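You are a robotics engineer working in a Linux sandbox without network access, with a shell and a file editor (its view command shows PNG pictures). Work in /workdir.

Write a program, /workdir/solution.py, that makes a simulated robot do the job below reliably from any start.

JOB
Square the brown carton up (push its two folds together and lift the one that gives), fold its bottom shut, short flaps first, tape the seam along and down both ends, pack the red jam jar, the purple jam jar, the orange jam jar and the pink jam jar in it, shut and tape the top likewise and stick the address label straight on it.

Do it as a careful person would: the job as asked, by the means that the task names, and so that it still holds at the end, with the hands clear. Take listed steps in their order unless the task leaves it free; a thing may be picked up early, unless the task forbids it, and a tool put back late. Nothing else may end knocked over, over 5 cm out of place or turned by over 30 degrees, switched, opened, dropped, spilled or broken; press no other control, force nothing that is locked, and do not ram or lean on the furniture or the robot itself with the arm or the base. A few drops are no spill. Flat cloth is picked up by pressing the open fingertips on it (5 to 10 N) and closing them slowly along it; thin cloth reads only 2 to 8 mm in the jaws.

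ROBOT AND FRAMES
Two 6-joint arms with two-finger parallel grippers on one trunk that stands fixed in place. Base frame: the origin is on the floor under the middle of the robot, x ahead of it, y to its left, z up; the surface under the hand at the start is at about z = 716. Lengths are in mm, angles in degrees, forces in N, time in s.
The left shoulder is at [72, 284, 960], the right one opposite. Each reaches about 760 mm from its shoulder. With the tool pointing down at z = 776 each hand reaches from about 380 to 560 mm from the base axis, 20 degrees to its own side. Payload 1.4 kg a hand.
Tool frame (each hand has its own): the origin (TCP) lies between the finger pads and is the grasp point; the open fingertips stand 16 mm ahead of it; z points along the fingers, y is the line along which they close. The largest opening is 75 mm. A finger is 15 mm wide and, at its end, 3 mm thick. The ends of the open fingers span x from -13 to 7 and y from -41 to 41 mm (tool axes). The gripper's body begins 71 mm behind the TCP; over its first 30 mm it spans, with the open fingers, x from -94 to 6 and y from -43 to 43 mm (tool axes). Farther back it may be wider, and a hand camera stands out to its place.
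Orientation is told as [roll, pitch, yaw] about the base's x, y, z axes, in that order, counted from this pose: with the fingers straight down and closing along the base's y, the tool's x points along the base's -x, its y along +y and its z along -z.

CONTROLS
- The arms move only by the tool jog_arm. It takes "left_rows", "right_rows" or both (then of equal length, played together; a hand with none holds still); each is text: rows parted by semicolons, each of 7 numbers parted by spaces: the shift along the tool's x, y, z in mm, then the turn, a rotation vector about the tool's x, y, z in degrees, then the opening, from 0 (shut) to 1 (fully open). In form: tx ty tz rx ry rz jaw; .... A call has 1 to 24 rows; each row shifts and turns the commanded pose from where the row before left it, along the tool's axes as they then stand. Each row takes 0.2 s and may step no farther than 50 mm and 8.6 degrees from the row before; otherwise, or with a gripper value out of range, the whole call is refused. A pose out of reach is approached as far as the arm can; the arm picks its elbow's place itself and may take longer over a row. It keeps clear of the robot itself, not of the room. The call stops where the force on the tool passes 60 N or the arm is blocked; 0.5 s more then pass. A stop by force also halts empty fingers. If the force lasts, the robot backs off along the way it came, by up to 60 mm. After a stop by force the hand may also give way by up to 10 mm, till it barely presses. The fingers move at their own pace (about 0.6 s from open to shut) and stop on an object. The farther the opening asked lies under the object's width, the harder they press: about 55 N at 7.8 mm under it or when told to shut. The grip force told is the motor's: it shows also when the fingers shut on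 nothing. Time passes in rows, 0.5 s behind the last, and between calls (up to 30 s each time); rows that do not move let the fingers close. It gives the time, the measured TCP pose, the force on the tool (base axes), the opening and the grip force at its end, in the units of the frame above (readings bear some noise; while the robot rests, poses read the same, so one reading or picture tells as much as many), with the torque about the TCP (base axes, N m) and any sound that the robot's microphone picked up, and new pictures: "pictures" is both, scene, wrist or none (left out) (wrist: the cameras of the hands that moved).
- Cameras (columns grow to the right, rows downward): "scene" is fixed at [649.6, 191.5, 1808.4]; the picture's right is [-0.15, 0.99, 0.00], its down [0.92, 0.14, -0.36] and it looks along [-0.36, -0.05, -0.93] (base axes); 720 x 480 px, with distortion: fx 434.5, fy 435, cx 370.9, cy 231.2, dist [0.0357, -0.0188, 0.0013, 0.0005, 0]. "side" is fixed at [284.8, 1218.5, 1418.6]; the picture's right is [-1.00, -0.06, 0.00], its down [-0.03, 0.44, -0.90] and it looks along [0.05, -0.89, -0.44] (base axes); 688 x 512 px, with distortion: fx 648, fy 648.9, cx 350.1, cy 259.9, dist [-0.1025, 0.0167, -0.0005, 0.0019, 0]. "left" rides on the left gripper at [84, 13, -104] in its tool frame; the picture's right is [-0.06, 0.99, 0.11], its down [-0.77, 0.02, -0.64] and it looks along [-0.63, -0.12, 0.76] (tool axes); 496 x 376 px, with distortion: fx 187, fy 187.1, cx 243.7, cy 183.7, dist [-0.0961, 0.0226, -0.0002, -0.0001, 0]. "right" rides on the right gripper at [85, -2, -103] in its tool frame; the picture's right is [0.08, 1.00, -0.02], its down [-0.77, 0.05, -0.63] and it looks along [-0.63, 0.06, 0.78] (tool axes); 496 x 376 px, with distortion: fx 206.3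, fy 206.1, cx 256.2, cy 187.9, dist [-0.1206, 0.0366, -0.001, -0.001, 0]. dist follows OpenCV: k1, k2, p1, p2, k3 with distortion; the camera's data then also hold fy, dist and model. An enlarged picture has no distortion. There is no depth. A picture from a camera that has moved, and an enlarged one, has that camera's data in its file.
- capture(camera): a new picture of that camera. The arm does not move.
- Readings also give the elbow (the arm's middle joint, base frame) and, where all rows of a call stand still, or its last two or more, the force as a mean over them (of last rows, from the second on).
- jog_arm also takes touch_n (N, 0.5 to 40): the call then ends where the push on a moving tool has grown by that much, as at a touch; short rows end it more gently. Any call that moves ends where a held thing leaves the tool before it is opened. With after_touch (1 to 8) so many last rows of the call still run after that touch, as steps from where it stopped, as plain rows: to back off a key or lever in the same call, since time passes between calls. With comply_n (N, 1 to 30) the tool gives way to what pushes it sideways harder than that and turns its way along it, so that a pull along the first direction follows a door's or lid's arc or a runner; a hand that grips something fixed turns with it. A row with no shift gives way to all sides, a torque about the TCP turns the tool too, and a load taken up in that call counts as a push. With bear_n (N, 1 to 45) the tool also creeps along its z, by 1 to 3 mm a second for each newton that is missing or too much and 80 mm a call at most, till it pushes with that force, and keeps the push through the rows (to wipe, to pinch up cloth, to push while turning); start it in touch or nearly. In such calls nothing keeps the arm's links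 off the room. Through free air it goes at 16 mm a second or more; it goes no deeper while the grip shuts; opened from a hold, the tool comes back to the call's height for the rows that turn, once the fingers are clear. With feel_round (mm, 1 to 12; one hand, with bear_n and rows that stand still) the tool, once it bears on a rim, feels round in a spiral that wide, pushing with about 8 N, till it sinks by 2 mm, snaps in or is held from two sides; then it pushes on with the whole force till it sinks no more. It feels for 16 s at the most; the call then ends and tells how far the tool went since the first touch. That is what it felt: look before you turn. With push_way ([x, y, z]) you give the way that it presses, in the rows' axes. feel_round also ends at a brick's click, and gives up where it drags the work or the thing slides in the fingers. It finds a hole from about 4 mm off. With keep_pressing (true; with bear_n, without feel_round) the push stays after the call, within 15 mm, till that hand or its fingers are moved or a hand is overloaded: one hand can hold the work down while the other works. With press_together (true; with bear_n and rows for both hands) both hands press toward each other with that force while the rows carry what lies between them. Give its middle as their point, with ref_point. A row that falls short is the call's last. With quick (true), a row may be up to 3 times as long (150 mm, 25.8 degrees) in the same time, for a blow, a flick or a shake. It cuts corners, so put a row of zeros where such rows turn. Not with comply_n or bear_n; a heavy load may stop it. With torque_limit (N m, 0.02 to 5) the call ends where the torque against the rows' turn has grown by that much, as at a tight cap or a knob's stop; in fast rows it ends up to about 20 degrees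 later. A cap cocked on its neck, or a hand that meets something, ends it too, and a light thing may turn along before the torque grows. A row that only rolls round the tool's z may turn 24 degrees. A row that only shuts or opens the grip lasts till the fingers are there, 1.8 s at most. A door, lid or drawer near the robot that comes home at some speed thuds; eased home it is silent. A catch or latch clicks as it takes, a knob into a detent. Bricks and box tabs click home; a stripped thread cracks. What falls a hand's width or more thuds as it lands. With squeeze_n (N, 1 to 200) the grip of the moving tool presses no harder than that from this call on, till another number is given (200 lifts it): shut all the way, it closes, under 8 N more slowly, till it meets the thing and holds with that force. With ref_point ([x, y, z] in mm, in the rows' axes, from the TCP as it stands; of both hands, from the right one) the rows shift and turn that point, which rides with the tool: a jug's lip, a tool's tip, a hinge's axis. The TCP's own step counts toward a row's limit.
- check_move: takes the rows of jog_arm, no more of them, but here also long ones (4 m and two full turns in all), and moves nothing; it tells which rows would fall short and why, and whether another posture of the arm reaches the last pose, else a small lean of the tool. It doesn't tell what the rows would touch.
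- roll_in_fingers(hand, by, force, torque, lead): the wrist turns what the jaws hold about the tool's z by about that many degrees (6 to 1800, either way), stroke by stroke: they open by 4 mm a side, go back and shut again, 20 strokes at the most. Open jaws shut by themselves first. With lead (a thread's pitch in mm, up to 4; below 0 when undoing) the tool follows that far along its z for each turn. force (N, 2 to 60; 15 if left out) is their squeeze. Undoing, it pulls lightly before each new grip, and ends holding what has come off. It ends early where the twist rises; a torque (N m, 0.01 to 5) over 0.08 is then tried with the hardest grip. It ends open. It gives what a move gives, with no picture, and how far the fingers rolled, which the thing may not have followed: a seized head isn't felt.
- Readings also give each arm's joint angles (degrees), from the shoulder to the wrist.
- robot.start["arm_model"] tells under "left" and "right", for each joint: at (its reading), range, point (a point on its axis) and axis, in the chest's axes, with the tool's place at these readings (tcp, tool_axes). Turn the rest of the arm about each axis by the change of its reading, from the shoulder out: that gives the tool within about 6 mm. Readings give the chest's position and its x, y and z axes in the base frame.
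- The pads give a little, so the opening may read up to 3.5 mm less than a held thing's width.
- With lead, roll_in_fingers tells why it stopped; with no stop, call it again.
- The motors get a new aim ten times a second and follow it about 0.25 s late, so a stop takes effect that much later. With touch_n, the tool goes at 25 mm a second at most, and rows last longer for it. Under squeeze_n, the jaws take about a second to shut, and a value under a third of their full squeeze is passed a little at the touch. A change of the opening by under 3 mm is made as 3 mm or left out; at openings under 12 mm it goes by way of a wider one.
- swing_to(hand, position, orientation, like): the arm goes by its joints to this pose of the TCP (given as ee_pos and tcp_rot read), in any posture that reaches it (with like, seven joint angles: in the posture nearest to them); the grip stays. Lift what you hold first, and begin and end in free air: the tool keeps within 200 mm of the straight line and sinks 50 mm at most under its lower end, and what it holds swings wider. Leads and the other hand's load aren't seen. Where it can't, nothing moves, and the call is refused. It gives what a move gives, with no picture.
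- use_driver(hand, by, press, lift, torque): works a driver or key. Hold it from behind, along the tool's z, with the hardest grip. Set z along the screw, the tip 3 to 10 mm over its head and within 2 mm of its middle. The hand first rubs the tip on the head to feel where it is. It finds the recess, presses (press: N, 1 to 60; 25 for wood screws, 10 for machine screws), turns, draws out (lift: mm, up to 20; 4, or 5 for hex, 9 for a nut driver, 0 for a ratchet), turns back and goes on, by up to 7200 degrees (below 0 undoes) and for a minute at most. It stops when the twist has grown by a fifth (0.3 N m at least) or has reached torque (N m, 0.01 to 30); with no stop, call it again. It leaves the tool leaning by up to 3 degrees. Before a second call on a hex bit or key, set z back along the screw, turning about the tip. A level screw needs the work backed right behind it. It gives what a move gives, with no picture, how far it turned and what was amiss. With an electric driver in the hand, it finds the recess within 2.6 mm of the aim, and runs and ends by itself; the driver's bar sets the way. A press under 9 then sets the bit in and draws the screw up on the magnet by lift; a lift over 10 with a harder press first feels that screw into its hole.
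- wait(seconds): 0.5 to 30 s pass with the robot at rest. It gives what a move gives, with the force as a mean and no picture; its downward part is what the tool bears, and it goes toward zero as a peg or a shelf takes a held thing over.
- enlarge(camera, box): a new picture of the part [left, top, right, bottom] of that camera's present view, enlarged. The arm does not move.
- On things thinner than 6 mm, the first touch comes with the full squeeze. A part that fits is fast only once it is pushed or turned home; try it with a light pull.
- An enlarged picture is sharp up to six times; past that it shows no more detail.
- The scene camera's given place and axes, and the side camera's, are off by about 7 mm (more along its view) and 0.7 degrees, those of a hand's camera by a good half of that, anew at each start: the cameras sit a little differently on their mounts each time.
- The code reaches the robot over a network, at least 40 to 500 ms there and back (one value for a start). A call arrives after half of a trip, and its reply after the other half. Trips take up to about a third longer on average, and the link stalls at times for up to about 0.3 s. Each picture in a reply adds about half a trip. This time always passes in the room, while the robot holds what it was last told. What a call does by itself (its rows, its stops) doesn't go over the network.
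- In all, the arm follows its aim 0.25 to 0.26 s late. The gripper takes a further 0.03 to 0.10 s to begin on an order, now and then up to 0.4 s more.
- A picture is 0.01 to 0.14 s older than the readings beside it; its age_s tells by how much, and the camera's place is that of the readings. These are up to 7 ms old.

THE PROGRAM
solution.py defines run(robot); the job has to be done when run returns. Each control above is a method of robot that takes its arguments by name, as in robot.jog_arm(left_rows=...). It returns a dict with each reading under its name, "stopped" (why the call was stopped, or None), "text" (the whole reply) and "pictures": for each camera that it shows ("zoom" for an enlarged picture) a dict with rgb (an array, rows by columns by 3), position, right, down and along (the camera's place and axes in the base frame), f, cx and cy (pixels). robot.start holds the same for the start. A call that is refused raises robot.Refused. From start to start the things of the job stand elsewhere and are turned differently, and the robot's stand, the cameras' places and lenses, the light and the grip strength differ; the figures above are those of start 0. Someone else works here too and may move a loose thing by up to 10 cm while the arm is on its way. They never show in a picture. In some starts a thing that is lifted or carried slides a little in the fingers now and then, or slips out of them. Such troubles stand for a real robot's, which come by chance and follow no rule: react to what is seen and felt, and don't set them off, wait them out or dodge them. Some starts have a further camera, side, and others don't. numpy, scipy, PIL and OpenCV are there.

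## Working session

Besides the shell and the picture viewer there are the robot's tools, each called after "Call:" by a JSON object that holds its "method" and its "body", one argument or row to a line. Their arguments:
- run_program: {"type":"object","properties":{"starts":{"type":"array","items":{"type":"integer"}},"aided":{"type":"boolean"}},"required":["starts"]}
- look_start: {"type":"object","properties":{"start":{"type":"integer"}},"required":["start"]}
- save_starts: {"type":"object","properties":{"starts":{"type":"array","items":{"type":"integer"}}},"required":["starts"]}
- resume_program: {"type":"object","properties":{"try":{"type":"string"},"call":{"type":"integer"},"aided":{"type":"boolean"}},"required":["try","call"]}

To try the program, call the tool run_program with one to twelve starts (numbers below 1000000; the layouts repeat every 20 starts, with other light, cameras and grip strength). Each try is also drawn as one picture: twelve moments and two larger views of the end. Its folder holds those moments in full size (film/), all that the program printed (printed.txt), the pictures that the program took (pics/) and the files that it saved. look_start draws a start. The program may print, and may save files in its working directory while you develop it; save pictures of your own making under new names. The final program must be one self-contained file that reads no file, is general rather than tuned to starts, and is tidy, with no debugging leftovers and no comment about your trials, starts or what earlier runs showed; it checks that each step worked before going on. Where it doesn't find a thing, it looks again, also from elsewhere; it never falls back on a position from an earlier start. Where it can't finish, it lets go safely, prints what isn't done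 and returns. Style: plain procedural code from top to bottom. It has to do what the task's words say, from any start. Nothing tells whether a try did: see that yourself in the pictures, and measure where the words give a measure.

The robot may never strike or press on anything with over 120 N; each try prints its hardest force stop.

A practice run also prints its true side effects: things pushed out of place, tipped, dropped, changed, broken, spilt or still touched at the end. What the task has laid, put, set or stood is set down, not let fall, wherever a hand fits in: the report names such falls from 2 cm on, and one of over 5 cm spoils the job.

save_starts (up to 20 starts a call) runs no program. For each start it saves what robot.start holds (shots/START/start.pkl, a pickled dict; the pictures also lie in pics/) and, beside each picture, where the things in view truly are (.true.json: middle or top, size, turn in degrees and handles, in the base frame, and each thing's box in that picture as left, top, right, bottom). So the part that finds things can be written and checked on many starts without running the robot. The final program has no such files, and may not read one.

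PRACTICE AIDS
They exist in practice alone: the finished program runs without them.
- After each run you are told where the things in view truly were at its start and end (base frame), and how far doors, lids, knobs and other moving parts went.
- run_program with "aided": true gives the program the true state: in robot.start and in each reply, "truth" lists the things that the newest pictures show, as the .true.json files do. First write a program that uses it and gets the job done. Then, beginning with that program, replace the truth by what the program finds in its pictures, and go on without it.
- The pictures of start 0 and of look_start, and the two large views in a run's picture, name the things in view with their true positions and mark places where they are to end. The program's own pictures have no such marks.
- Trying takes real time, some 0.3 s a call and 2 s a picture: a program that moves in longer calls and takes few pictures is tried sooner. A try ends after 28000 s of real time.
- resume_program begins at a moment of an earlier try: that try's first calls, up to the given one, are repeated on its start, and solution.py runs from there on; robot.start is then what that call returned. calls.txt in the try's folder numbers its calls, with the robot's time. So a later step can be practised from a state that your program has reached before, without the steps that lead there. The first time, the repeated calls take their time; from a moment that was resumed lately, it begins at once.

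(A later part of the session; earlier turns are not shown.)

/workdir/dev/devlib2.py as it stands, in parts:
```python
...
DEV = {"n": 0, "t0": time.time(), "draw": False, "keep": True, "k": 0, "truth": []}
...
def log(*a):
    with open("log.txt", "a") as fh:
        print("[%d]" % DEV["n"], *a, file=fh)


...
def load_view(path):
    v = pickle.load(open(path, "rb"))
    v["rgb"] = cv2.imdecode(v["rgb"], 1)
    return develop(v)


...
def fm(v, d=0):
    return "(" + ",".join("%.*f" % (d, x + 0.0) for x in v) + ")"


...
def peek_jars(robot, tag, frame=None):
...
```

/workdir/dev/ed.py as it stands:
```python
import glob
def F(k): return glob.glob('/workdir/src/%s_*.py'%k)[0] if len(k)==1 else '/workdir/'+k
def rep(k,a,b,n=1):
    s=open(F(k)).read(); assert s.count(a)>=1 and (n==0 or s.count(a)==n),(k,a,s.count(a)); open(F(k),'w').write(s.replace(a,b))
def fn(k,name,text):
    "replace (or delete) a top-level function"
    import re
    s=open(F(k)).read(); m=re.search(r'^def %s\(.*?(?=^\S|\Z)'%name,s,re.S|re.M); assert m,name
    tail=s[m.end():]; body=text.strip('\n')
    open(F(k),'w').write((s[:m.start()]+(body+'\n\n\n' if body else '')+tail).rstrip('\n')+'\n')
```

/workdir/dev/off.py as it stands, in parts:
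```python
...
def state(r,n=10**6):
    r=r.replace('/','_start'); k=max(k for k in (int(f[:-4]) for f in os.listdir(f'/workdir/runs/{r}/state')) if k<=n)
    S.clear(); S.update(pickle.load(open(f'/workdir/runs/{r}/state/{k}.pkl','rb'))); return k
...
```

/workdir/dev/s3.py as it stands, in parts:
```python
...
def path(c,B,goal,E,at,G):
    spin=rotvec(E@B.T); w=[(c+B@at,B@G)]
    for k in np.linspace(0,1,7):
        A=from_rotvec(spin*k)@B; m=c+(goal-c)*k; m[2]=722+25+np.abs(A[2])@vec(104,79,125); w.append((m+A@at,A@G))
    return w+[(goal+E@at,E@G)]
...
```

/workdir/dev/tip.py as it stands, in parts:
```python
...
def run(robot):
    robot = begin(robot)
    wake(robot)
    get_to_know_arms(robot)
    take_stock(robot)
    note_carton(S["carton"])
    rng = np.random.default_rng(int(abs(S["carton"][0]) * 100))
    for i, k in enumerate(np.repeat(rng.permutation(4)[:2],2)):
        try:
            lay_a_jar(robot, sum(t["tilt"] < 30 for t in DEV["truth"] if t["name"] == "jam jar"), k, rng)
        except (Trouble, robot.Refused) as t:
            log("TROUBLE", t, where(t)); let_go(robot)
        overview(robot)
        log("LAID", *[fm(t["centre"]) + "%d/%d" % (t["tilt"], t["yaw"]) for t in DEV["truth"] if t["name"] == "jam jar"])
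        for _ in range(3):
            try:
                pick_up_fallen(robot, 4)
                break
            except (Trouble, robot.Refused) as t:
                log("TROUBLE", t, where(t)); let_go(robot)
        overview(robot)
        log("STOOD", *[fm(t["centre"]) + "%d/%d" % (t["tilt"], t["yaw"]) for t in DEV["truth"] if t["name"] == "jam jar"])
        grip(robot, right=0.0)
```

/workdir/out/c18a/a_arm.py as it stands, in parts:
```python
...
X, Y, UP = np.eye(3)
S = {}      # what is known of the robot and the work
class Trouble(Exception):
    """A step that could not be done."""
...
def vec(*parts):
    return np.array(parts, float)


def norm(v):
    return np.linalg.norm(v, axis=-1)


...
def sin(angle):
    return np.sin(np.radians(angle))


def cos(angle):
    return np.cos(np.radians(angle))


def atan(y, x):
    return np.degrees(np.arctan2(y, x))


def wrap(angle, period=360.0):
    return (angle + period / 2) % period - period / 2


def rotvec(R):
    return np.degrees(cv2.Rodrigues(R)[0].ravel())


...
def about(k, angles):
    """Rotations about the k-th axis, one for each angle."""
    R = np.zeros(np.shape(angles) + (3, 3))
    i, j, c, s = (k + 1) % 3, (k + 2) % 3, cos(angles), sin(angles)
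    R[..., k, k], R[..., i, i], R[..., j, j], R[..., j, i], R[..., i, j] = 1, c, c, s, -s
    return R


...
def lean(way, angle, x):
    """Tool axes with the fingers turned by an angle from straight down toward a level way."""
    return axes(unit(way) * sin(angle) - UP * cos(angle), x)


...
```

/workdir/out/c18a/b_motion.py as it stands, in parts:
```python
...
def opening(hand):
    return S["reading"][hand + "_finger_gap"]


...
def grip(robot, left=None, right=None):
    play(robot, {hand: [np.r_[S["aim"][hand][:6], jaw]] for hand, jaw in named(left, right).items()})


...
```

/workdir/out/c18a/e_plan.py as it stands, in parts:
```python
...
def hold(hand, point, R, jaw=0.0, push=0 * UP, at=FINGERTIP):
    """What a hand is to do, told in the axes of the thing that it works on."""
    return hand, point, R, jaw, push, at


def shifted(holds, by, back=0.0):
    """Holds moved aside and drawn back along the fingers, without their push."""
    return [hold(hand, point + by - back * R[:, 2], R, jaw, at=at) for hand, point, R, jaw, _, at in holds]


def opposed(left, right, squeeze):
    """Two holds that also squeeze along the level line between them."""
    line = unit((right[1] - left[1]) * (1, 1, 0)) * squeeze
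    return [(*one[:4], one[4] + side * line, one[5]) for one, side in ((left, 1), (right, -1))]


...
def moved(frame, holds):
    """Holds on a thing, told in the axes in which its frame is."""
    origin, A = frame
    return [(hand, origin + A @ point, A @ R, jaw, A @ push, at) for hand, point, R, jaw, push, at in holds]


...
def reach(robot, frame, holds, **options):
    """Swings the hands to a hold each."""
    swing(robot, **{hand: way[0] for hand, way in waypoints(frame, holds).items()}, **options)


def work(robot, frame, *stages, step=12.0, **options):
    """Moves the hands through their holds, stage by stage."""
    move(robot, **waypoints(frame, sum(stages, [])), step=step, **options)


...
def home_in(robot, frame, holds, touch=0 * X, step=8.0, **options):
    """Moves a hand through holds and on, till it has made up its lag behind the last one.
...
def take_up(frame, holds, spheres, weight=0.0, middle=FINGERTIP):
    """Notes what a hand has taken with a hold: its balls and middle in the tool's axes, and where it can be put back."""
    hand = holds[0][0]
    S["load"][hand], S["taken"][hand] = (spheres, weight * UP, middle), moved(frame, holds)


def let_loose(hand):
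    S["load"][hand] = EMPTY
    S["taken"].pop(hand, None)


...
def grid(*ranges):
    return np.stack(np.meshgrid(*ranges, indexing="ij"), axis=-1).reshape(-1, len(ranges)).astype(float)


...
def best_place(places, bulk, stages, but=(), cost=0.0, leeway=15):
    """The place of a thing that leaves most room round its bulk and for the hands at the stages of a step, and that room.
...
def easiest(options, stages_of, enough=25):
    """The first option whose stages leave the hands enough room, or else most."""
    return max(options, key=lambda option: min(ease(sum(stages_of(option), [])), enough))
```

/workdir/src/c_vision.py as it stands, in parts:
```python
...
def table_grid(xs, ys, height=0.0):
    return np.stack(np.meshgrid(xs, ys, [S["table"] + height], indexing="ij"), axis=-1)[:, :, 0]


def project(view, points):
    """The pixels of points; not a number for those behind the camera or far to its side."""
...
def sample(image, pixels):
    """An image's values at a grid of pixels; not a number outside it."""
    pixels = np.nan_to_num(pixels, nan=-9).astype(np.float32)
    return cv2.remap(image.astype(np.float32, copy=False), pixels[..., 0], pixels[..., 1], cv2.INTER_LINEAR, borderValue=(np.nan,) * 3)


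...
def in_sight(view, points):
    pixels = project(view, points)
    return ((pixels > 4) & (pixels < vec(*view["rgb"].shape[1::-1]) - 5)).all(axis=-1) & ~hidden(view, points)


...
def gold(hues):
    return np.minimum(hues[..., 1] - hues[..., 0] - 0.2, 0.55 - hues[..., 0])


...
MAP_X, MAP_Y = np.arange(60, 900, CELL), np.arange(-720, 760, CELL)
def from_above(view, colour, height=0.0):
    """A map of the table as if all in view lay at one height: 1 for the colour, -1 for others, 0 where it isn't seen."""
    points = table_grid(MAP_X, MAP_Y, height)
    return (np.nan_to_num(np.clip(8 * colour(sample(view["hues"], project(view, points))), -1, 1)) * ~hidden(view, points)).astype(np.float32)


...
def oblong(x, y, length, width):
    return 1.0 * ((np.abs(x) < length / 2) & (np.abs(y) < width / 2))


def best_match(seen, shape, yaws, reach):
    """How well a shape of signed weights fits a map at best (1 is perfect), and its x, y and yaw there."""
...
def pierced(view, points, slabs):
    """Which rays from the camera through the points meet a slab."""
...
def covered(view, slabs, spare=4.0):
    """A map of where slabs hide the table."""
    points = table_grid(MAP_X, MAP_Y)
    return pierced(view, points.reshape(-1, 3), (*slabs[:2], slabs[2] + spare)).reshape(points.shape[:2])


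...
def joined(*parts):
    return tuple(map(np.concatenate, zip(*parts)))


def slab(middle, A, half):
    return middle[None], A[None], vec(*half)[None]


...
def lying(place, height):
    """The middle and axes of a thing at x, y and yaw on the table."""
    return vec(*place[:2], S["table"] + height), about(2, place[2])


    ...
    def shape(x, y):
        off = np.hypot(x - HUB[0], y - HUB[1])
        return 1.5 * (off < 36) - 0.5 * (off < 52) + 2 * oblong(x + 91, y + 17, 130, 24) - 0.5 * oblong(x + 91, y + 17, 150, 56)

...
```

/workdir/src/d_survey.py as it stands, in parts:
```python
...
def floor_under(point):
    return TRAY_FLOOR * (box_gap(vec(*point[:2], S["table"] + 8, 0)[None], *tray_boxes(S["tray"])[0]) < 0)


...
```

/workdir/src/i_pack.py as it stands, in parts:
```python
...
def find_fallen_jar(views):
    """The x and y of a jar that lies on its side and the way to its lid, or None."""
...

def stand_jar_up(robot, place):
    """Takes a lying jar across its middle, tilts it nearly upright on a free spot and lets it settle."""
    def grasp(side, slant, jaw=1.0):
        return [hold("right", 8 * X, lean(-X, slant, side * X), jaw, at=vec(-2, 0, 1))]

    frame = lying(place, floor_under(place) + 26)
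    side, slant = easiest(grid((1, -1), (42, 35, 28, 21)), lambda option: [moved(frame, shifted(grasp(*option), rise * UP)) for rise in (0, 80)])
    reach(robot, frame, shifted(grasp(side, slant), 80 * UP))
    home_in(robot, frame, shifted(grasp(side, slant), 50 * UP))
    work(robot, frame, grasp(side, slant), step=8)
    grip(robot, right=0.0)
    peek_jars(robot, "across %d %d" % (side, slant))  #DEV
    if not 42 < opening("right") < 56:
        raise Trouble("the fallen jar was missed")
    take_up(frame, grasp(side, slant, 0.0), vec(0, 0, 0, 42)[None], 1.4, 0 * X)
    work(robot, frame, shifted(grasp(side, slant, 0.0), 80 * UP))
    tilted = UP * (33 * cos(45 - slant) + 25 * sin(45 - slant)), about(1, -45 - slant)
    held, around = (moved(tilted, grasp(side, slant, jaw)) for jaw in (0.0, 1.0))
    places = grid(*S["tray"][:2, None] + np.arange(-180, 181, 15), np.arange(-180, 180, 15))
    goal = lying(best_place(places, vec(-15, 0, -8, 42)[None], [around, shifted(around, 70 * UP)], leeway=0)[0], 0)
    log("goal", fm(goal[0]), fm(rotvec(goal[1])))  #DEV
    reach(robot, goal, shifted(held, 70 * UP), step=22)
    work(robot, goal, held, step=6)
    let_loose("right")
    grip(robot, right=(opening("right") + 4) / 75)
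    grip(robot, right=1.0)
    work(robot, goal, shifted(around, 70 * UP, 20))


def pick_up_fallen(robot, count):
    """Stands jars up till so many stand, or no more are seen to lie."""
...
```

Call:
{"method": "run_program", "body": {
  "starts": [0,2,4,7,10,11],
  "aided": true
}}

```text
start 0: the program ran to its end; ended at 310 s after 163 calls; force stops 0; side effects: none; picture: runs/107_start0/film.png
truly, at the start (base frame, mm): brown carton middle [369.0, 43.0, 718.0], turned -121.0 degrees; jam jar middle [200.0, -473.0, 756.0], turned 165.0 degrees; brown carton inside top [333.0, 65.0, 794.0], turned -121.0 degrees; jam jar middle [276.0, -470.0, 756.0], turned 31.0 degrees; jam jar middle [204.0, -359.0, 756.0], turned -46.0 degrees; jam jar middle [297.0, -369.0, 756.0], turned 140.0 degrees; address label middle [305.0, 418.0, 791.0], turned -88.0 degrees; brown carton back bottom flap middle [218.0, -41.0, 727.0], turned to 0.0 degrees (shut 90.0, open 0.0); brown carton back wall middle [292.0, -85.0, 727.0], turned to 178.0 degrees (shut 90.0, open 0.0); brown carton right bottom flap middle [208.0, -64.0, 720.0], turned to -0.0 degrees (shut 90.0, open 0.0); brown carton right wall middle [279.0, -107.0, 720.0], turned to 2.0 degrees (shut 90.0, open 0.0); brown carton front bottom flap middle [295.0, 88.0, 718.0], turned to 0.0 degrees (shut 90.0, open 0.0); brown carton left bottom flap middle [311.0, 107.0, 724.0], turned to 0.0 degrees (shut 90.0, open 0.0); brown carton left wall middle [382.0, 65.0, 724.0], turned to 2.0 degrees (shut 90.0, open 0.0); brown carton back top flap middle [366.0, -130.0, 727.0], turned to 0.0 degrees (shut 90.0, open 0.0); brown carton right top flap middle [350.0, -149.0, 720.0], turned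 to -0.0 degrees (shut 90.0, open 0.0)
truly, at the end (base frame, mm): brown carton middle [369.0, 43.0, 718.0], turned -121.0 degrees; jam jar middle [208.0, -468.0, 756.0], turned 163.0 degrees; brown carton inside top [333.0, 65.0, 794.0], turned -121.0 degrees; jam jar middle [313.0, -464.0, 748.0], turned 159.0 degrees; jam jar middle [204.0, -359.0, 756.0], turned -46.0 degrees; jam jar middle [290.0, -358.0, 756.0], turned 134.0 degrees; address label middle [305.0, 418.0, 791.0], turned -88.0 degrees; jar tray middle [258.0, -417.0, 721.0], turned 173.0 degrees; soap bar drawer middle [213.0, -768.0, 771.0], slid to 0.0 (shut 0.0, open 270.0); hand towel middle [186.0, -833.0, 877.0], its own corners [[44.0, -1067.0, 877.0], [342.0, -1050.0, 877.0], [322.0, -608.0, 877.0], [24.0, -625.0, 877.0]], 100% lying open; moth block drawer middle [537.0, -765.0, 771.0], slid to 0.0 (shut 0.0, open 270.0); brown carton back top flap middle [366.0, -130.0, 727.0], turned to 0.0 degrees (shut 90.0, open 0.0); label feeder middle [331.0, 419.0, 753.0], turned -88.0 degrees; brown carton back wall middle [292.0, -85.0, 727.0], turned to 178.0 degrees (shut 90.0, open 0.0)
truly, parts that move: brown carton back bottom flap turns from 90 (shut) to 0 (open) degrees: 0 at the start, 0 to 0 on the way, 0 at the end; brown carton back wall turns from 90 (shut) to 0 (open) degrees: 178 at the start, 178 to 178 on the way, 178 at the end; brown carton right bottom flap turns from 90 (shut) to 0 (open) degrees: -0 at the start, -0 to -0 on the way, -0 at the end; brown carton right wall turns from 90 (shut) to 0 (open) degrees: 2 at the start, 2 to 2 on the way, 2 at the end; brown carton front bottom flap turns from 90 (shut) to 0 (open) degrees: 0 at the start, 0 to 0 on the way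, 0 at the end; brown carton left bottom flap turns from 90 (shut) to 0 (open) degrees: 0 at the start, 0 to 0 on the way, 0 at the end; brown carton left wall turns from 90 (shut) to 0 (open) degrees: 2 at the start, 2 to 2 on the way, 2 at the end; brown carton back top flap turns from 90 (shut) to 0 (open) degrees: 0 at the start, 0 to 0 on the way, 0 at the end

start 2: the program ran to its end; ended at 344 s after 165 calls; force stops 0; side effects: none; picture: runs/107_start2/film.png
truly, at the start (base frame, mm): jam jar middle [361.0, -297.0, 760.0], turned 146.0 degrees; brown carton inside top [461.0, 131.0, 797.0], turned -116.0 degrees; jam jar middle [409.0, -232.0, 760.0], turned 15.0 degrees; jam jar middle [455.0, -356.0, 760.0], turned -19.0 degrees; jam jar middle [480.0, -281.0, 760.0], turned 119.0 degrees; address label middle [549.0, 507.0, 793.0], turned -115.0 degrees; hand towel middle [296.0, -746.0, 879.0], its own corners [[135.0, -967.0, 879.0], [434.0, -975.0, 879.0], [450.0, -533.0, 879.0], [151.0, -525.0, 879.0]], 100% lying open; soap bar drawer middle [329.0, -684.0, 774.0], slid to 0.0 (shut 0.0, open 270.0); jar tray middle [424.0, -307.0, 724.0], turned 54.0 degrees; label feeder middle [572.0, 495.0, 756.0], turned -115.0 degrees; red tape gun middle [530.0, 320.0, 747.0], turned 0.0 degrees; brown carton left bottom flap middle [436.0, 171.0, 727.0], turned to 0.0 degrees (shut 90.0, open 0.0); brown carton front bottom flap middle [422.0, 150.0, 720.0], turned to 0.0 degrees (shut 90.0, open 0.0)
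truly, at the end (base frame, mm): brown carton middle [499.0, 112.0, 720.0], turned -116.0 degrees; jam jar middle [366.0, -297.0, 760.0], turned 151.0 degrees; brown carton inside top [461.0, 131.0, 797.0], turned -116.0 degrees; jam jar middle [408.0, -226.0, 760.0], turned 20.0 degrees; jam jar middle [433.0, -407.0, 755.0], turned -32.0 degrees; jam jar middle [432.0, -310.0, 751.0], turned 96.0 degrees; address label middle [549.0, 507.0, 793.0], turned -115.0 degrees; jar tray middle [424.0, -307.0, 724.0], turned 54.0 degrees; soap bar drawer middle [329.0, -684.0, 774.0], slid to 0.0 (shut 0.0, open 270.0); brown carton right top flap middle [498.0, -81.0, 723.0], turned to -0.0 degrees (shut 90.0, open 0.0); hand towel middle [296.0, -744.0, 879.0], its own corners [[136.0, -966.0, 879.0], [435.0, -973.0, 879.0], [448.0, -530.0, 879.0], [151.0, -524.0, 879.0]], 100% lying open; brown carton back top flap middle [513.0, -60.0, 729.0], turned to 0.0 degrees (shut 90.0, open 0.0); brown carton right wall middle [424.0, -46.0, 723.0], turned to 2.0 degrees (shut 90.0, open 0.0); moth block drawer middle [652.0, -706.0, 774.0], slid to 0.0 (shut 0.0, open 270.0); brown carton back wall middle [435.0, -23.0, 729.0], turned to 178.0 degrees (shut 90.0, open 0.0); brown carton right bottom flap middle [350.0, -10.0, 723.0], turned to -0.0 degrees (shut 90.0, open 0.0)
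truly, parts that move: soap bar drawer slides from 0 (shut) to 270 (open) mm: 0 at the start, 0 to 0 on the way, 0 at the end; brown carton left bottom flap turns from 90 (shut) to 0 (open) degrees: 0 at the start, 0 to 0 on the way, 0 at the end; brown carton front bottom flap turns from 90 (shut) to 0 (open) degrees: 0 at the start, 0 to 0 on the way, 0 at the end; moth block drawer slides from 0 (shut) to 270 (open) mm: 0 at the start, 0 to 0 on the way, 0 at the end; brown carton left wall turns from 90 (shut) to 0 (open) degrees: 2 at the start, 2 to 2 on the way, 2 at the end; brown carton back bottom flap turns from 90 (shut) to 0 (open) degrees: 0 at the start, 0 to 0 on the way, 0 at the end; brown carton back wall turns from 90 (shut) to 0 (open) degrees: 178 at the start, 178 to 178 on the way, 178 at the end; brown carton left top flap turns from 90 (shut) to 0 (open) degrees: 0 at the start, 0 to 0 on the way, 0 at the end

start 4: the program ran to its end; ended at 228 s after 150 calls; force stops 0; side effects: none; picture: runs/107_start4/film.png
truly, at the start (base frame, mm): brown carton middle [321.0, 45.0, 730.0], turned -89.0 degrees; jam jar middle [297.0, -417.0, 769.0], turned 116.0 degrees; brown carton inside top [279.0, 45.0, 807.0], turned -89.0 degrees; jam jar middle [307.0, -343.0, 769.0], turned 126.0 degrees; jam jar middle [227.0, -348.0, 769.0], turned 51.0 degrees; jam jar middle [229.0, -415.0, 769.0], turned 14.0 degrees; address label middle [430.0, 412.0, 804.0], turned -97.0 degrees; label feeder middle [456.0, 409.0, 766.0], turned -97.0 degrees; red tape gun middle [370.0, 246.0, 757.0], turned 3.0 degrees; jar tray middle [275.0, -385.0, 734.0], turned 174.0 degrees; brown carton right bottom flap middle [241.0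, -130.0, 733.0], turned to -0.0 degrees (shut 90.0, open 0.0); brown carton back wall middle [323.0, -104.0, 739.0], turned to 178.0 degrees (shut 90.0, open 0.0); brown carton back bottom flap middle [236.0, -105.0, 739.0], turned to 0.0 degrees (shut 90.0, open 0.0); brown carton back top flap middle [409.0, -104.0, 739.0], turned to 0.0 degrees (shut 90.0, open 0.0); brown carton left wall middle [321.0, 71.0, 737.0], turned to 2.0 degrees (shut 90.0, open 0.0); brown carton left bottom flap middle [239.0, 70.0, 737.0], turned to 0.0 degrees (shut 90.0, open 0.0)
truly, at the end (base frame, mm): brown carton middle [321.0, 45.0, 730.0], turned -89.0 degrees; jam jar middle [297.0, -417.0, 769.0], turned 116.0 degrees; brown carton inside top [279.0, 45.0, 807.0], turned -89.0 degrees; jam jar middle [367.0, -244.0, 755.0], turned 128.0 degrees; jam jar middle [226.0, -306.0, 765.0], turned 20.0 degrees; jam jar middle [234.0, -418.0, 769.0], turned 11.0 degrees; address label middle [430.0, 412.0, 804.0], turned -97.0 degrees; jar tray middle [275.0, -385.0, 734.0], turned 174.0 degrees; brown carton back top flap middle [409.0, -104.0, 739.0], turned to 0.0 degrees (shut 90.0, open 0.0); brown carton back wall middle [323.0, -104.0, 739.0], turned to 178.0 degrees (shut 90.0, open 0.0); brown carton back bottom flap middle [236.0, -105.0, 739.0], turned to 0.0 degrees (shut 90.0, open 0.0); moth block drawer middle [507.0, -768.0, 784.0], slid to 0.0 (shut 0.0, open 270.0); soap bar drawer middle [183.0, -748.0, 784.0], slid to 0.0 (shut 0.0, open 270.0); yellow t-shirt middle [804.0, -259.0, 734.0], its own corners (two of the hem, then the upper outer ends) [[690.0, -86.0, 730.0], [670.0, -418.0, 730.0], [779.0, -326.0, 734.0], [792.0, -190.0, 734.0]], the middle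 of its top edge [704.0, -253.0, 734.0], 52% lying open
truly, parts that move: brown carton right bottom flap turns from 90 (shut) to 0 (open) degrees: -0 at the start, -0 to -0 on the way, -0 at the end; brown carton back wall turns from 90 (shut) to 0 (open) degrees: 178 at the start, 178 to 178 on the way, 178 at the end; brown carton back bottom flap turns from 90 (shut) to 0 (open) degrees: 0 at the start, 0 to 0 on the way, 0 at the end; brown carton back top flap turns from 90 (shut) to 0 (open) degrees: 0 at the start, 0 to 0 on the way, 0 at the end; brown carton left wall turns from 90 (shut) to 0 (open) degrees: 2 at the start, 2 to 2 on the way, 2 at the end; brown carton left bottom flap turns from 90 (shut) to 0 (open) degrees: 0 at the start, 0 to 0 on the way, 0 at the end; soap bar drawer slides from 0 (shut) to 270 (open) mm: 0 at the start, 0 to 0 on the way, 0 at the end; moth block drawer slides from 0 (shut) to 270 (open) mm: 0 at the start, 0 to 0 on the way, 0 at the end

start 7: the program ran to its end; ended at 296 s after 168 calls; force stops 0; side effects: none; picture: runs/107_start7/film.png
truly, at the start (base frame, mm): brown carton middle [425.0, -54.0, 725.0], turned -115.0 degrees; jam jar middle [414.0, -411.0, 763.0], turned 178.0 degrees; brown carton inside top [387.0, -36.0, 802.0], turned -115.0 degrees; jam jar middle [430.0, -516.0, 763.0], turned -149.0 degrees; jam jar middle [326.0, -513.0, 763.0], turned 113.0 degrees; jam jar middle [331.0, -434.0, 763.0], turned -36.0 degrees; address label middle [481.0, 346.0, 799.0], turned -104.0 degrees; label feeder middle [506.0, 340.0, 761.0], turned -104.0 degrees; red tape gun middle [456.0, 195.0, 752.0], turned -5.0 degrees; hand towel middle [174.0, -869.0, 884.0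], its own corners [[5.0, -1082.0, 884.0], [303.0, -1104.0, 884.0], [338.0, -663.0, 884.0], [40.0, -641.0, 884.0]], 100% lying open; soap bar drawer middle [210.0, -808.0, 779.0], slid to 0.0 (shut 0.0, open 270.0); jar tray middle [375.0, -462.0, 729.0], turned 176.0 degrees; brown carton left bottom flap middle [361.0, 4.0, 732.0], turned to 0.0 degrees (shut 90.0, open 0.0); brown carton front bottom flap middle [347.0, -17.0, 725.0], turned to 0.0 degrees (shut 90.0, open 0.0)
truly, at the end (base frame, mm): brown carton middle [425.0, -54.0, 725.0], turned -115.0 degrees; jam jar middle [408.0, -407.0, 763.0], turned 179.0 degrees; brown carton inside top [387.0, -36.0, 802.0], turned -115.0 degrees; jam jar middle [429.0, -460.0, 755.0], turned 137.0 degrees; jam jar middle [195.0, -522.0, 750.0], turned 115.0 degrees; jam jar middle [354.0, -396.0, 757.0], turned -30.0 degrees; address label middle [481.0, 346.0, 799.0], turned -104.0 degrees; jar tray middle [375.0, -462.0, 729.0], turned 176.0 degrees; brown carton right top flap middle [427.0, -247.0, 728.0], turned to -0.0 degrees (shut 90.0, open 0.0); brown carton back top flap middle [441.0, -226.0, 734.0], turned to 0.0 degrees (shut 90.0, open 0.0); brown carton right wall middle [352.0, -213.0, 728.0], turned to 2.0 degrees (shut 90.0, open 0.0); brown carton back wall middle [363.0, -190.0, 734.0], turned to 178.0 degrees (shut 90.0, open 0.0); brown carton right bottom flap middle [277.0, -178.0, 728.0], turned to -0.0 degrees (shut 90.0, open 0.0); brown carton back bottom flap middle [284.0, -154.0, 734.0], turned to 0.0 degrees (shut 90.0, open 0.0); brown carton front top flap middle [504.0, -90.0, 725.0], turned to 0.0 degrees (shut 90.0, open 0.0); brown carton left top flap middle [511.0, -65.0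, 732.0], turned to 0.0 degrees (shut 90.0, open 0.0)
truly, parts that move: soap bar drawer slides from 0 (shut) to 270 (open) mm: 0 at the start, 0 to 0 on the way, 0 at the end; brown carton left bottom flap turns from 90 (shut) to 0 (open) degrees: 0 at the start, 0 to 0 on the way, 0 at the end; brown carton front bottom flap turns from 90 (shut) to 0 (open) degrees: 0 at the start, 0 to 0 on the way, 0 at the end; brown carton right top flap turns from 90 (shut) to 0 (open) degrees: -0 at the start, -0 to -0 on the way, -0 at the end; brown carton right wall turns from 90 (shut) to 0 (open) degrees: 2 at the start, 2 to 2 on the way, 2 at the end; brown carton back top flap turns from 90 (shut) to 0 (open) degrees: 0 at the start, 0 to 0 on the way, 0 at the end; brown carton back wall turns from 90 (shut) to 0 (open) degrees: 178 at the start, 178 to 178 on the way, 178 at the end; brown carton right bottom flap turns from 90 (shut) to 0 (open) degrees: -0 at the start, -0 to -0 on the way, -0 at the end

start 10: the program ran to its end; ended at 277 s after 168 calls; force stops 0; side effects: jam peach on the floor; picture: runs/107_start10/film.png
truly, at the start (base frame, mm): brown carton middle [360.0, 188.0, 722.0], turned -88.0 degrees; jam jar middle [407.0, -265.0, 759.0], turned -36.0 degrees; brown carton inside top [318.0, 187.0, 799.0], turned -88.0 degrees; jam jar middle [459.0, -202.0, 759.0], turned -87.0 degrees; jam jar middle [336.0, -184.0, 759.0], turned -140.0 degrees; jam jar middle [422.0, -131.0, 759.0], turned 127.0 degrees; address label middle [370.0, 560.0, 796.0], turned -51.0 degrees; jar tray middle [410.0, -191.0, 726.0], turned 132.0 degrees; brown carton right bottom flap middle [285.0, 10.0, 725.0], turned to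 -0.0 degrees (shut 90.0, open 0.0); brown carton back bottom flap middle [280.0, 35.0, 731.0], turned to 0.0 degrees (shut 90.0, open 0.0); brown carton left bottom flap middle [277.0, 210.0, 729.0], turned to 0.0 degrees (shut 90.0, open 0.0); brown carton back wall middle [366.0, 39.0, 731.0], turned to 178.0 degrees (shut 90.0, open 0.0); brown carton front bottom flap middle [274.0, 185.0, 722.0], turned to 0.0 degrees (shut 90.0, open 0.0); brown carton left wall middle [359.0, 214.0, 729.0], turned to 2.0 degrees (shut 90.0, open 0.0); brown carton back top flap middle [452.0, 42.0, 731.0], turned to 0.0 degrees (shut 90.0, open 0.0); brown carton left top flap middle [442.0, 217.0, 729.0], turned to 0.0 degrees (shut 90.0, open 0.0)
truly, at the end (base frame, mm): brown carton middle [360.0, 188.0, 722.0], turned -88.0 degrees; jam jar middle [371.0, -211.0, 751.0], turned 75.0 degrees; brown carton inside top [318.0, 187.0, 799.0], turned -88.0 degrees; jam jar middle [459.0, -202.0, 759.0], turned -87.0 degrees; jam jar middle [196.0, -419.0, 26.0], turned -145.0 degrees; jam jar middle [376.0, -142.0, 754.0], turned 82.0 degrees; address label middle [370.0, 560.0, 796.0], turned -51.0 degrees; jar tray middle [410.0, -191.0, 726.0], turned 132.0 degrees; brown carton right wall middle [367.0, 13.0, 725.0], turned to 2.0 degrees (shut 90.0, open 0.0); brown carton right top flap middle [449.0, 17.0, 725.0], turned to -0.0 degrees (shut 90.0, open 0.0); brown carton back wall middle [366.0, 39.0, 731.0], turned to 178.0 degrees (shut 90.0, open 0.0); brown carton back top flap middle [452.0, 42.0, 731.0], turned to 0.0 degrees (shut 90.0, open 0.0); brown carton back bottom flap middle [280.0, 35.0, 731.0], turned to 0.0 degrees (shut 90.0, open 0.0); label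 feeder middle [390.0, 577.0, 758.0], turned -51.0 degrees; soap bar drawer middle [361.0, -612.0, 776.0], slid to 0.0 (shut 0.0, open 270.0)
truly, parts that move: brown carton right bottom flap turns from 90 (shut) to 0 (open) degrees: -0 at the start, -0 to -0 on the way, -0 at the end; brown carton back bottom flap turns from 90 (shut) to 0 (open) degrees: 0 at the start, 0 to 0 on the way, 0 at the end; brown carton left bottom flap turns from 90 (shut) to 0 (open) degrees: 0 at the start, 0 to 0 on the way, 0 at the end; brown carton back wall turns from 90 (shut) to 0 (open) degrees: 178 at the start, 178 to 178 on the way, 178 at the end; brown carton front bottom flap turns from 90 (shut) to 0 (open) degrees: 0 at the start, 0 to 0 on the way, 0 at the end; brown carton left wall turns from 90 (shut) to 0 (open) degrees: 2 at the start, 2 to 2 on the way, 2 at the end; brown carton back top flap turns from 90 (shut) to 0 (open) degrees: 0 at the start, 0 to 0 on the way, 0 at the end; brown carton left top flap turns from 90 (shut) to 0 (open) degrees: 0 at the start, 0 to 0 on the way, 0 at the end

start 11: the program ran to its end; ended at 238 s after 152 calls; force stops 0; side effects: none; picture: runs/107_start11/film.png
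truly, at the start (base frame, mm): brown carton middle [348.0, 9.0, 730.0], turned -93.0 degrees; jam jar middle [367.0, -402.0, 765.0], turned 61.0 degrees; brown carton inside top [306.0, 11.0, 807.0], turned -93.0 degrees; jam jar middle [301.0, -464.0, 765.0], turned 128.0 degrees; jam jar middle [327.0, -524.0, 765.0], turned -150.0 degrees; jam jar middle [400.0, -490.0, 765.0], turned -28.0 degrees; address label middle [375.0, 349.0, 803.0], turned -93.0 degrees; brown carton left bottom flap middle [267.0, 38.0, 736.0], turned to 0.0 degrees (shut 90.0, open 0.0); brown carton front bottom flap middle [261.0, 13.0, 730.0], turned to 0.0 degrees (shut 90.0, open 0.0); brown carton left wall middle [349.0, 34.0, 736.0], turned to 2.0 degrees (shut 90.0, open 0.0); brown carton back bottom flap middle [253.0, -136.0, 739.0], turned to 0.0 degrees (shut 90.0, open 0.0); jar tray middle [350.0, -479.0, 734.0], turned -149.0 degrees; brown carton back wall middle [340.0, -141.0, 739.0], turned to 178.0 degrees (shut 90.0, open 0.0); brown carton right bottom flap middle [256.0, -162.0, 732.0], turned to -0.0 degrees (shut 90.0, open 0.0); brown carton left top flap middle [431.0, 29.0, 736.0], turned to 0.0 degrees (shut 90.0, open 0.0); brown carton front top flap middle [434.0, 4.0, 730.0], turned to 0.0 degrees (shut 90.0, open 0.0)
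truly, at the end (base frame, mm): brown carton middle [348.0, 9.0, 730.0], turned -93.0 degrees; jam jar middle [369.0, -396.0, 765.0], turned 33.0 degrees; brown carton inside top [306.0, 11.0, 807.0], turned -93.0 degrees; jam jar middle [299.0, -463.0, 765.0], turned 127.0 degrees; jam jar middle [353.0, -484.0, 757.0], turned 158.0 degrees; jam jar middle [420.0, -498.0, 765.0], turned -33.0 degrees; address label middle [375.0, 349.0, 803.0], turned -93.0 degrees; jar tray middle [350.0, -479.0, 734.0], turned -149.0 degrees; brown carton right wall middle [338.0, -166.0, 732.0], turned to 2.0 degrees (shut 90.0, open 0.0); brown carton right top flap middle [421.0, -171.0, 732.0], turned to -0.0 degrees (shut 90.0, open 0.0); brown carton right bottom flap middle [256.0, -162.0, 732.0], turned to -0.0 degrees (shut 90.0, open 0.0); brown carton back wall middle [340.0, -141.0, 739.0], turned to 178.0 degrees (shut 90.0, open 0.0); brown carton back top flap middle [426.0, -146.0, 739.0], turned to 0.0 degrees (shut 90.0, open 0.0); brown carton back bottom flap middle [253.0, -136.0, 739.0], turned to 0.0 degrees (shut 90.0, open 0.0); soap bar drawer middle [186.0, -799.0, 784.0], slid to 0.0 (shut 0.0, open 270.0); moth block drawer middle [510.0, -814.0, 784.0], slid to 0.0 (shut 0.0, open 270.0)
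truly, parts that move: brown carton left bottom flap turns from 90 (shut) to 0 (open) degrees: 0 at the start, 0 to 0 on the way, 0 at the end; brown carton front bottom flap turns from 90 (shut) to 0 (open) degrees: 0 at the start, 0 to 0 on the way, 0 at the end; brown carton left wall turns from 90 (shut) to 0 (open) degrees: 2 at the start, 2 to 2 on the way, 2 at the end; brown carton back bottom flap turns from 90 (shut) to 0 (open) degrees: 0 at the start, 0 to 0 on the way, 0 at the end; brown carton back wall turns from 90 (shut) to 0 (open) degrees: 178 at the start, 178 to 178 on the way, 178 at the end; brown carton right bottom flap turns from 90 (shut) to 0 (open) degrees: -0 at the start, -0 to -0 on the way, -0 at the end; brown carton left top flap turns from 90 (shut) to 0 (open) degrees: 0 at the start, 0 to 0 on the way, 0 at the end; brown carton front top flap turns from 90 (shut) to 0 (open) degrees: 0 at the start, 0 to 0 on the way, 0 at the end
```

```bash
cd /workdir && for s in 0 2 4 7 10 11; do echo "== $s"; grep -h "SEEN\|fallen\|TROUBLE" runs/107_start$s/log.txt | cut -c1-170; done
```

```text
== 0
[95] fallen 0.65 (316,-452,70) 12
[95] SEEN
[129] fallen 0.66 (312,-464,70) 12
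[129] SEEN
[162] fallen 0.64 (308,-468,70) 10
[162] SEEN
== 2
[97] fallen 0.64 (432,-424,150) 33
[97] SEEN
[130] fallen 0.65 (448,-284,90) 16
[130] SEEN
[164] fallen 0.66 (424,-308,90) 35
[164] SEEN
== 4
[73] TROUBLE stopped in row 7 (right hand): the held thing left the tool; the commanded pose is now the measured one lay_a_jar:2707 take_jar:2115 work:1173 move:381 play:
[83] SEEN
[116] fallen 0.57 (220,-296,90) 19
[116] SEEN
[149] fallen 0.65 (368,-244,30) 13
[149] SEEN
== 7
[97] fallen 0.65 (348,-400,60) 31
[97] SEEN
[132] fallen 0.66 (348,-400,70) 26
[132] SEEN
[167] fallen 0.66 (348,-400,60) 48
[167] SEEN
== 10
[97] fallen 0.54 (800,132,80) 0
[97] SEEN
[132] fallen 0.66 (376,-184,150) 31
[132] SEEN
[167] fallen 0.67 (372,-212,160) 13
[167] SEEN
== 11
[83] SEEN
[117] fallen 0.30 (688,-416,90) 70
[117] SEEN
[151] fallen 0.72 (356,-488,70) 10
[151] SEEN
```

```bash
cd /workdir && cat > /tmp/e7.py <<'E'
import sys; sys.path.insert(0,'/workdir/dev')
from off import *
import off
off.log=lambda *a: print(*a,end=' ')
ims=[]
for s,ns in {0:(95,129),2:(97,130,164),4:(116,149),7:(97,167),10:(132,167),11:(117,151)}.items():
  for n in ns:
    r='107/%d'%s; state(r,n+1)
    fs=sorted(f for f in glob.glob('/workdir/runs/107_start%d/views/*'%s) if int(f.split('/')[-1][:3])<=n)[-5:]
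    V=[load_view(f) for f in fs]
    state(r,n-1)
    T=[t for v in V for t in v['truth'] or [] if t['name']=='jam jar']
    print(r,n,end=' ')
    p=find_fallen_jar(V)
    L=[t for t in T if t['tilt']>30]
    t=min(L,key=lambda t:norm(p[:2]-t['centre'][:2])) if p is not None and L else (L or T)[0]
    if p is not None: print('t%d'%t['tilt'],fm(p[:2]-t['centre'][:2]),'e%d'%wrap(p[2]-t['yaw']-90,180),end='')
    print(len(L))
    i,j=int((t['centre'][0]-60)/4),int((t['centre'][1]+720)/4)
    b,l=[m[i-25:i+25,j-25:j+25] for m in DEV['maps']]
    im=cv2.resize((np.dstack([b*0,l,b])*127+127).astype(np.uint8),(180,180),interpolation=0)
    st=np.linspace(-100,100,180)
    P=table_grid(t['centre'][0]+st,t['centre'][1]+st,30)
    ims.append(np.vstack([im,np.nan_to_num(np.nanmean([sample(v['rgb'],project(v,P)) for v in V],axis=0))[...,::-1].astype(np.uint8)]))
ims.append(ims[0]*0)
cv2.imwrite('/workdir/out/a.png',np.vstack([np.hstack(ims[:7]),np.hstack(ims[7:14])]))
E
python3 /tmp/e7.py
```

```text
107/0 95 fallen 0.65 (316,-452,60) 12 t90 (-2,-2) e-35
107/0 129 fallen 0.66 (312,-464,70) 14 t90 (-1,1) e-135
107/2 97 fallen 0.62 (428,-416,60) 40 t81 (-5,-9) e225
107/2 130 fallen 0.65 (448,-284,90) 5 10
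107/2 164 fallen 0.67 (424,-308,90) 31 t90 (-8,2) e110
107/4 116 fallen 0.56 (216,-296,90) 18 t81 (-10,10) e-225
107/4 149 fallen 0.61 (368,-252,40) 5 10
107/7 97 fallen 0.61 (352,-396,70) 26 t84 (-1,0) e-185
107/7 167 fallen 0.61 (348,-400,60) 56 t84 (-6,-4) e115
107/10 132 fallen 0.68 (380,-184,160) 27 t90 (0,-3) e-910
107/10 167 fallen 0.69 (372,-212,170) 24 t90 (1,-1) e1015
107/11 117 fallen 0.00 (60,-720,170) 0 5
107/11 151 fallen 0.71 (356,-488,70) 8 t90 (3,-4) e275
```

View /workdir/out/a.png

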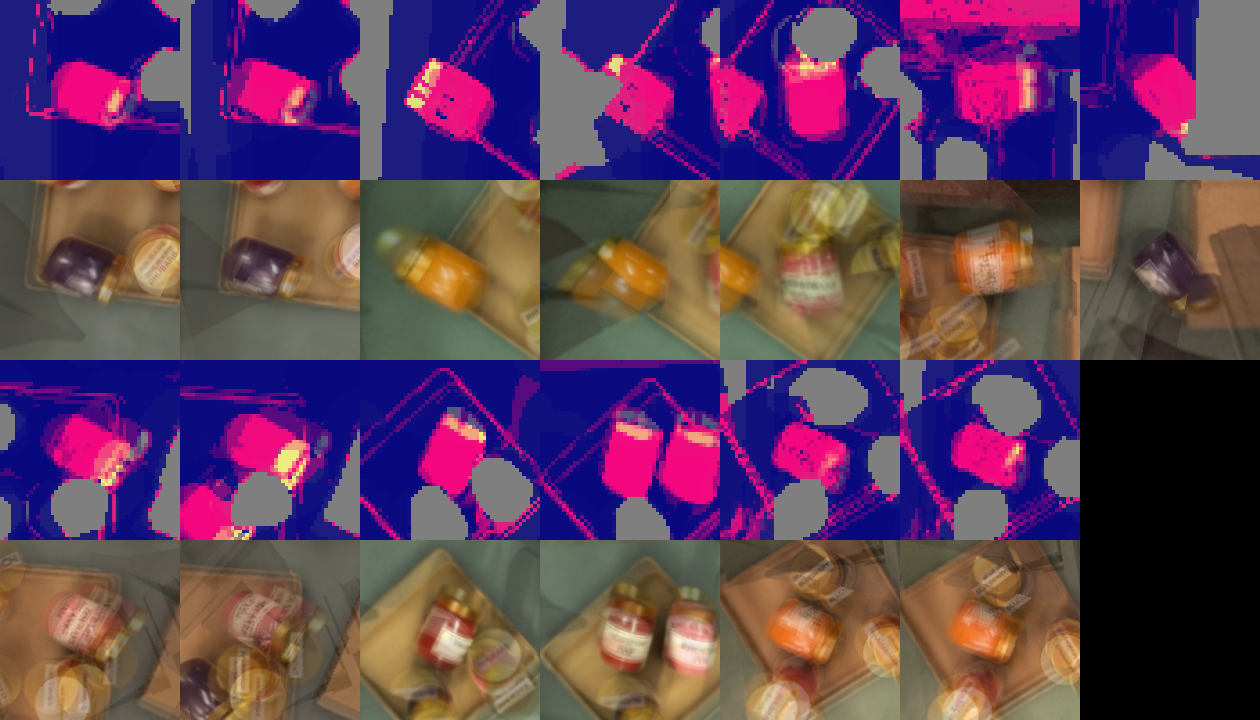

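```bash
cd /workdir && python3 - <<'E'
import sys; sys.path.insert(0,'dev')
from ed import *
fn('i','find_fallen_jar','''def jar_maps(view):
    """Maps, at the height of a lying jar's middle, of colours that are neither the tray's nor the table's, and of gold."""
    def foreign(hues):
        return np.minimum(norm((hues - tray)[..., :2]), norm(hues[..., :2])) * 4 - 0.4

    points = table_grid(MAP_X, MAP_Y, 30)
    known = joined(*[slab(*box) for name, boxes in S["things"].items() if name != "tray" for box in boxes])
    free = (S["on table"] > -12) & in_sight(view, points) & ~covered(view, known, 1, 30)
    bare = free & (norm(points[..., :2] - S["tray"][:2]) < 90)
    tray = np.median(sample(view["hues"], project(view, points))[bare], axis=0) if bare.any() else 0 * X
    return from_above(view, foreign, 30) * free, from_above(view, gold, 30) * free


def find_fallen_jar(views):
    """The x and y of a jar that lies on its side and the way to its lid, or None."""
    bodies, lids = np.swapaxes([jar_maps(view) for view in views], 0, 1)
    lid = (lids > 0).sum(axis=0) > 1
    body = bodies.sum(axis=0) / (np.abs(bodies).sum(axis=0) + 0.3) * (cv2.blur(1.0 * lid, (41, 41)) > 0.003)
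    DEV["maps"] = body, lid  #DEV
    score, (x, y, yaw) = best_match(body, lambda x, y: 3 * oblong(x, y, 68, 50) - oblong(x, y, 84, 66), np.arange(0, 180, 6), 56)
    offsets = table_grid(MAP_X - x, MAP_Y - y)[lid, :2]
    offsets = offsets[norm(offsets) < 46]
    log("fallen %.2f" % score, fm((x, y, yaw)), len(offsets))  #DEV
    if score > 0.4 and len(offsets) > 4:
        way = atan(*offsets.mean(axis=0)[::-1])
        return vec(x, y, way + wrap(yaw - way, 90))
''')
fn('c','covered','''def covered(view, slabs, spare=4.0, height=0.0):
    """A map of where slabs hide the table, or a level above it."""
    points = table_grid(MAP_X, MAP_Y, height)
    return pierced(view, points.reshape(-1, 3), (*slabs[:2], slabs[2] + spare)).reshape(points.shape[:2])
''')
fn('i','stand_jar_up','''def stand_jar_up(robot, place):
    """Takes a lying jar across its middle, tilts it nearly upright on a free spot and lets it settle.
    A jar so hemmed in that it can be taken only from straight above is first laid down there."""
    def grasp(slant, side, along):
        return [hold("right", along * X, lean(-X, slant, side * X), 1.0, at=vec(-2, 0, -1))]

    frame = lying(place, floor_under(place) + 26)
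    option = easiest(grid((42, 35, 28, 21, 5, -15), (1, -1), (3, -12, 16)), lambda option: [moved(frame, shifted(grasp(*option), rise * UP)) for rise in (0, 80)], 12)
    around = grasp(*option)
    reach(robot, frame, shifted(around, 80 * UP))
    home_in(robot, frame, shifted(around, 60 * UP))
    work(robot, frame, around, step=8)
    grip(robot, right=0.0)
    peek_jars(robot, "across %s" % option)  #DEV
    if not 42 < opening("right") < 60:
        raise Trouble("the fallen jar was missed")
    take_up(frame, with_jaw(around, 0.0), vec(0, 0, 0, 42)[None], 1.4, 0 * X)
    work(robot, frame, shifted(with_jaw(around, 0.0), 80 * UP))
    tilt = 45 + option[0] if option[0] > 20 else 0
    around = moved((UP * (34 * sin(tilt) + 25 * cos(tilt)), about(1, -tilt)), around)
    places = grid(*S["tray"][:2, None] + np.arange(-180, 181, 15), np.arange(-180, 180, 15))
    goal = lying(best_place(places, vec(-15, 0, -8, 42)[None], [around, shifted(around, 70 * UP)], leeway=0)[0], 0)
    log("goal", fm(goal[0]), fm(rotvec(goal[1])))  #DEV
    reach(robot, goal, shifted(with_jaw(around, 0.0), 70 * UP), step=22)
    work(robot, goal, with_jaw(around, 0.0), step=6)
    let_loose("right")
    grip(robot, right=(opening("right") + 4) / 75)
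    grip(robot, right=1.0)
    work(robot, goal, shifted(around, 70 * UP, 20))
''')
rep('e','''def opposed(''','''def with_jaw(holds, jaw):
    return [(*one[:3], jaw, *one[4:]) for one in holds]


def opposed(''')
E
sed -i "s/    print(len(L))/    print()/" /tmp/e7.py; python3 /tmp/e7.py; sed -i 's/np.repeat(rng.permutation(4)\[:2\],2)/np.tile(rng.permutation(4),2)[:5]/' dev/tip.py; ./mk dev/tip.py
```

```text
107/0 95 fallen 0.65 (316,-452,60) 20 t90 (-2,-2) e-9
107/0 129 fallen 0.65 (312,-464,66) 22 t90 (-1,1) e-3
107/2 97 fallen 0.57 (852,-24,66) 0 
107/2 130 fallen 0.65 (448,-284,90) 20 t90 (19,4) e-6
107/2 164 fallen 0.67 (424,-308,90) 32 t90 (-8,2) e-6
107/4 116 fallen 0.56 (216,-296,90) 32 t81 (-10,10) e-20
107/4 149 fallen 0.56 (228,-312,90) 18 t81 (2,-6) e-20
107/7 97 fallen 0.61 (352,-396,66) 42 t84 (-1,0) e6
107/7 167 fallen 0.61 (428,-468,42) 44 t90 (-1,-8) e-5
107/10 132 fallen 0.69 (380,-184,156) 32 t90 (0,-3) e2
107/10 167 fallen 0.70 (372,-212,168) 24 t90 (1,-1) e3
107/11 117 fallen 0.67 (360,-492,66) 13 t90 (-1,-5) e3
107/11 151 fallen 0.70 (356,-488,66) 14 t90 (3,-4) e-2
```

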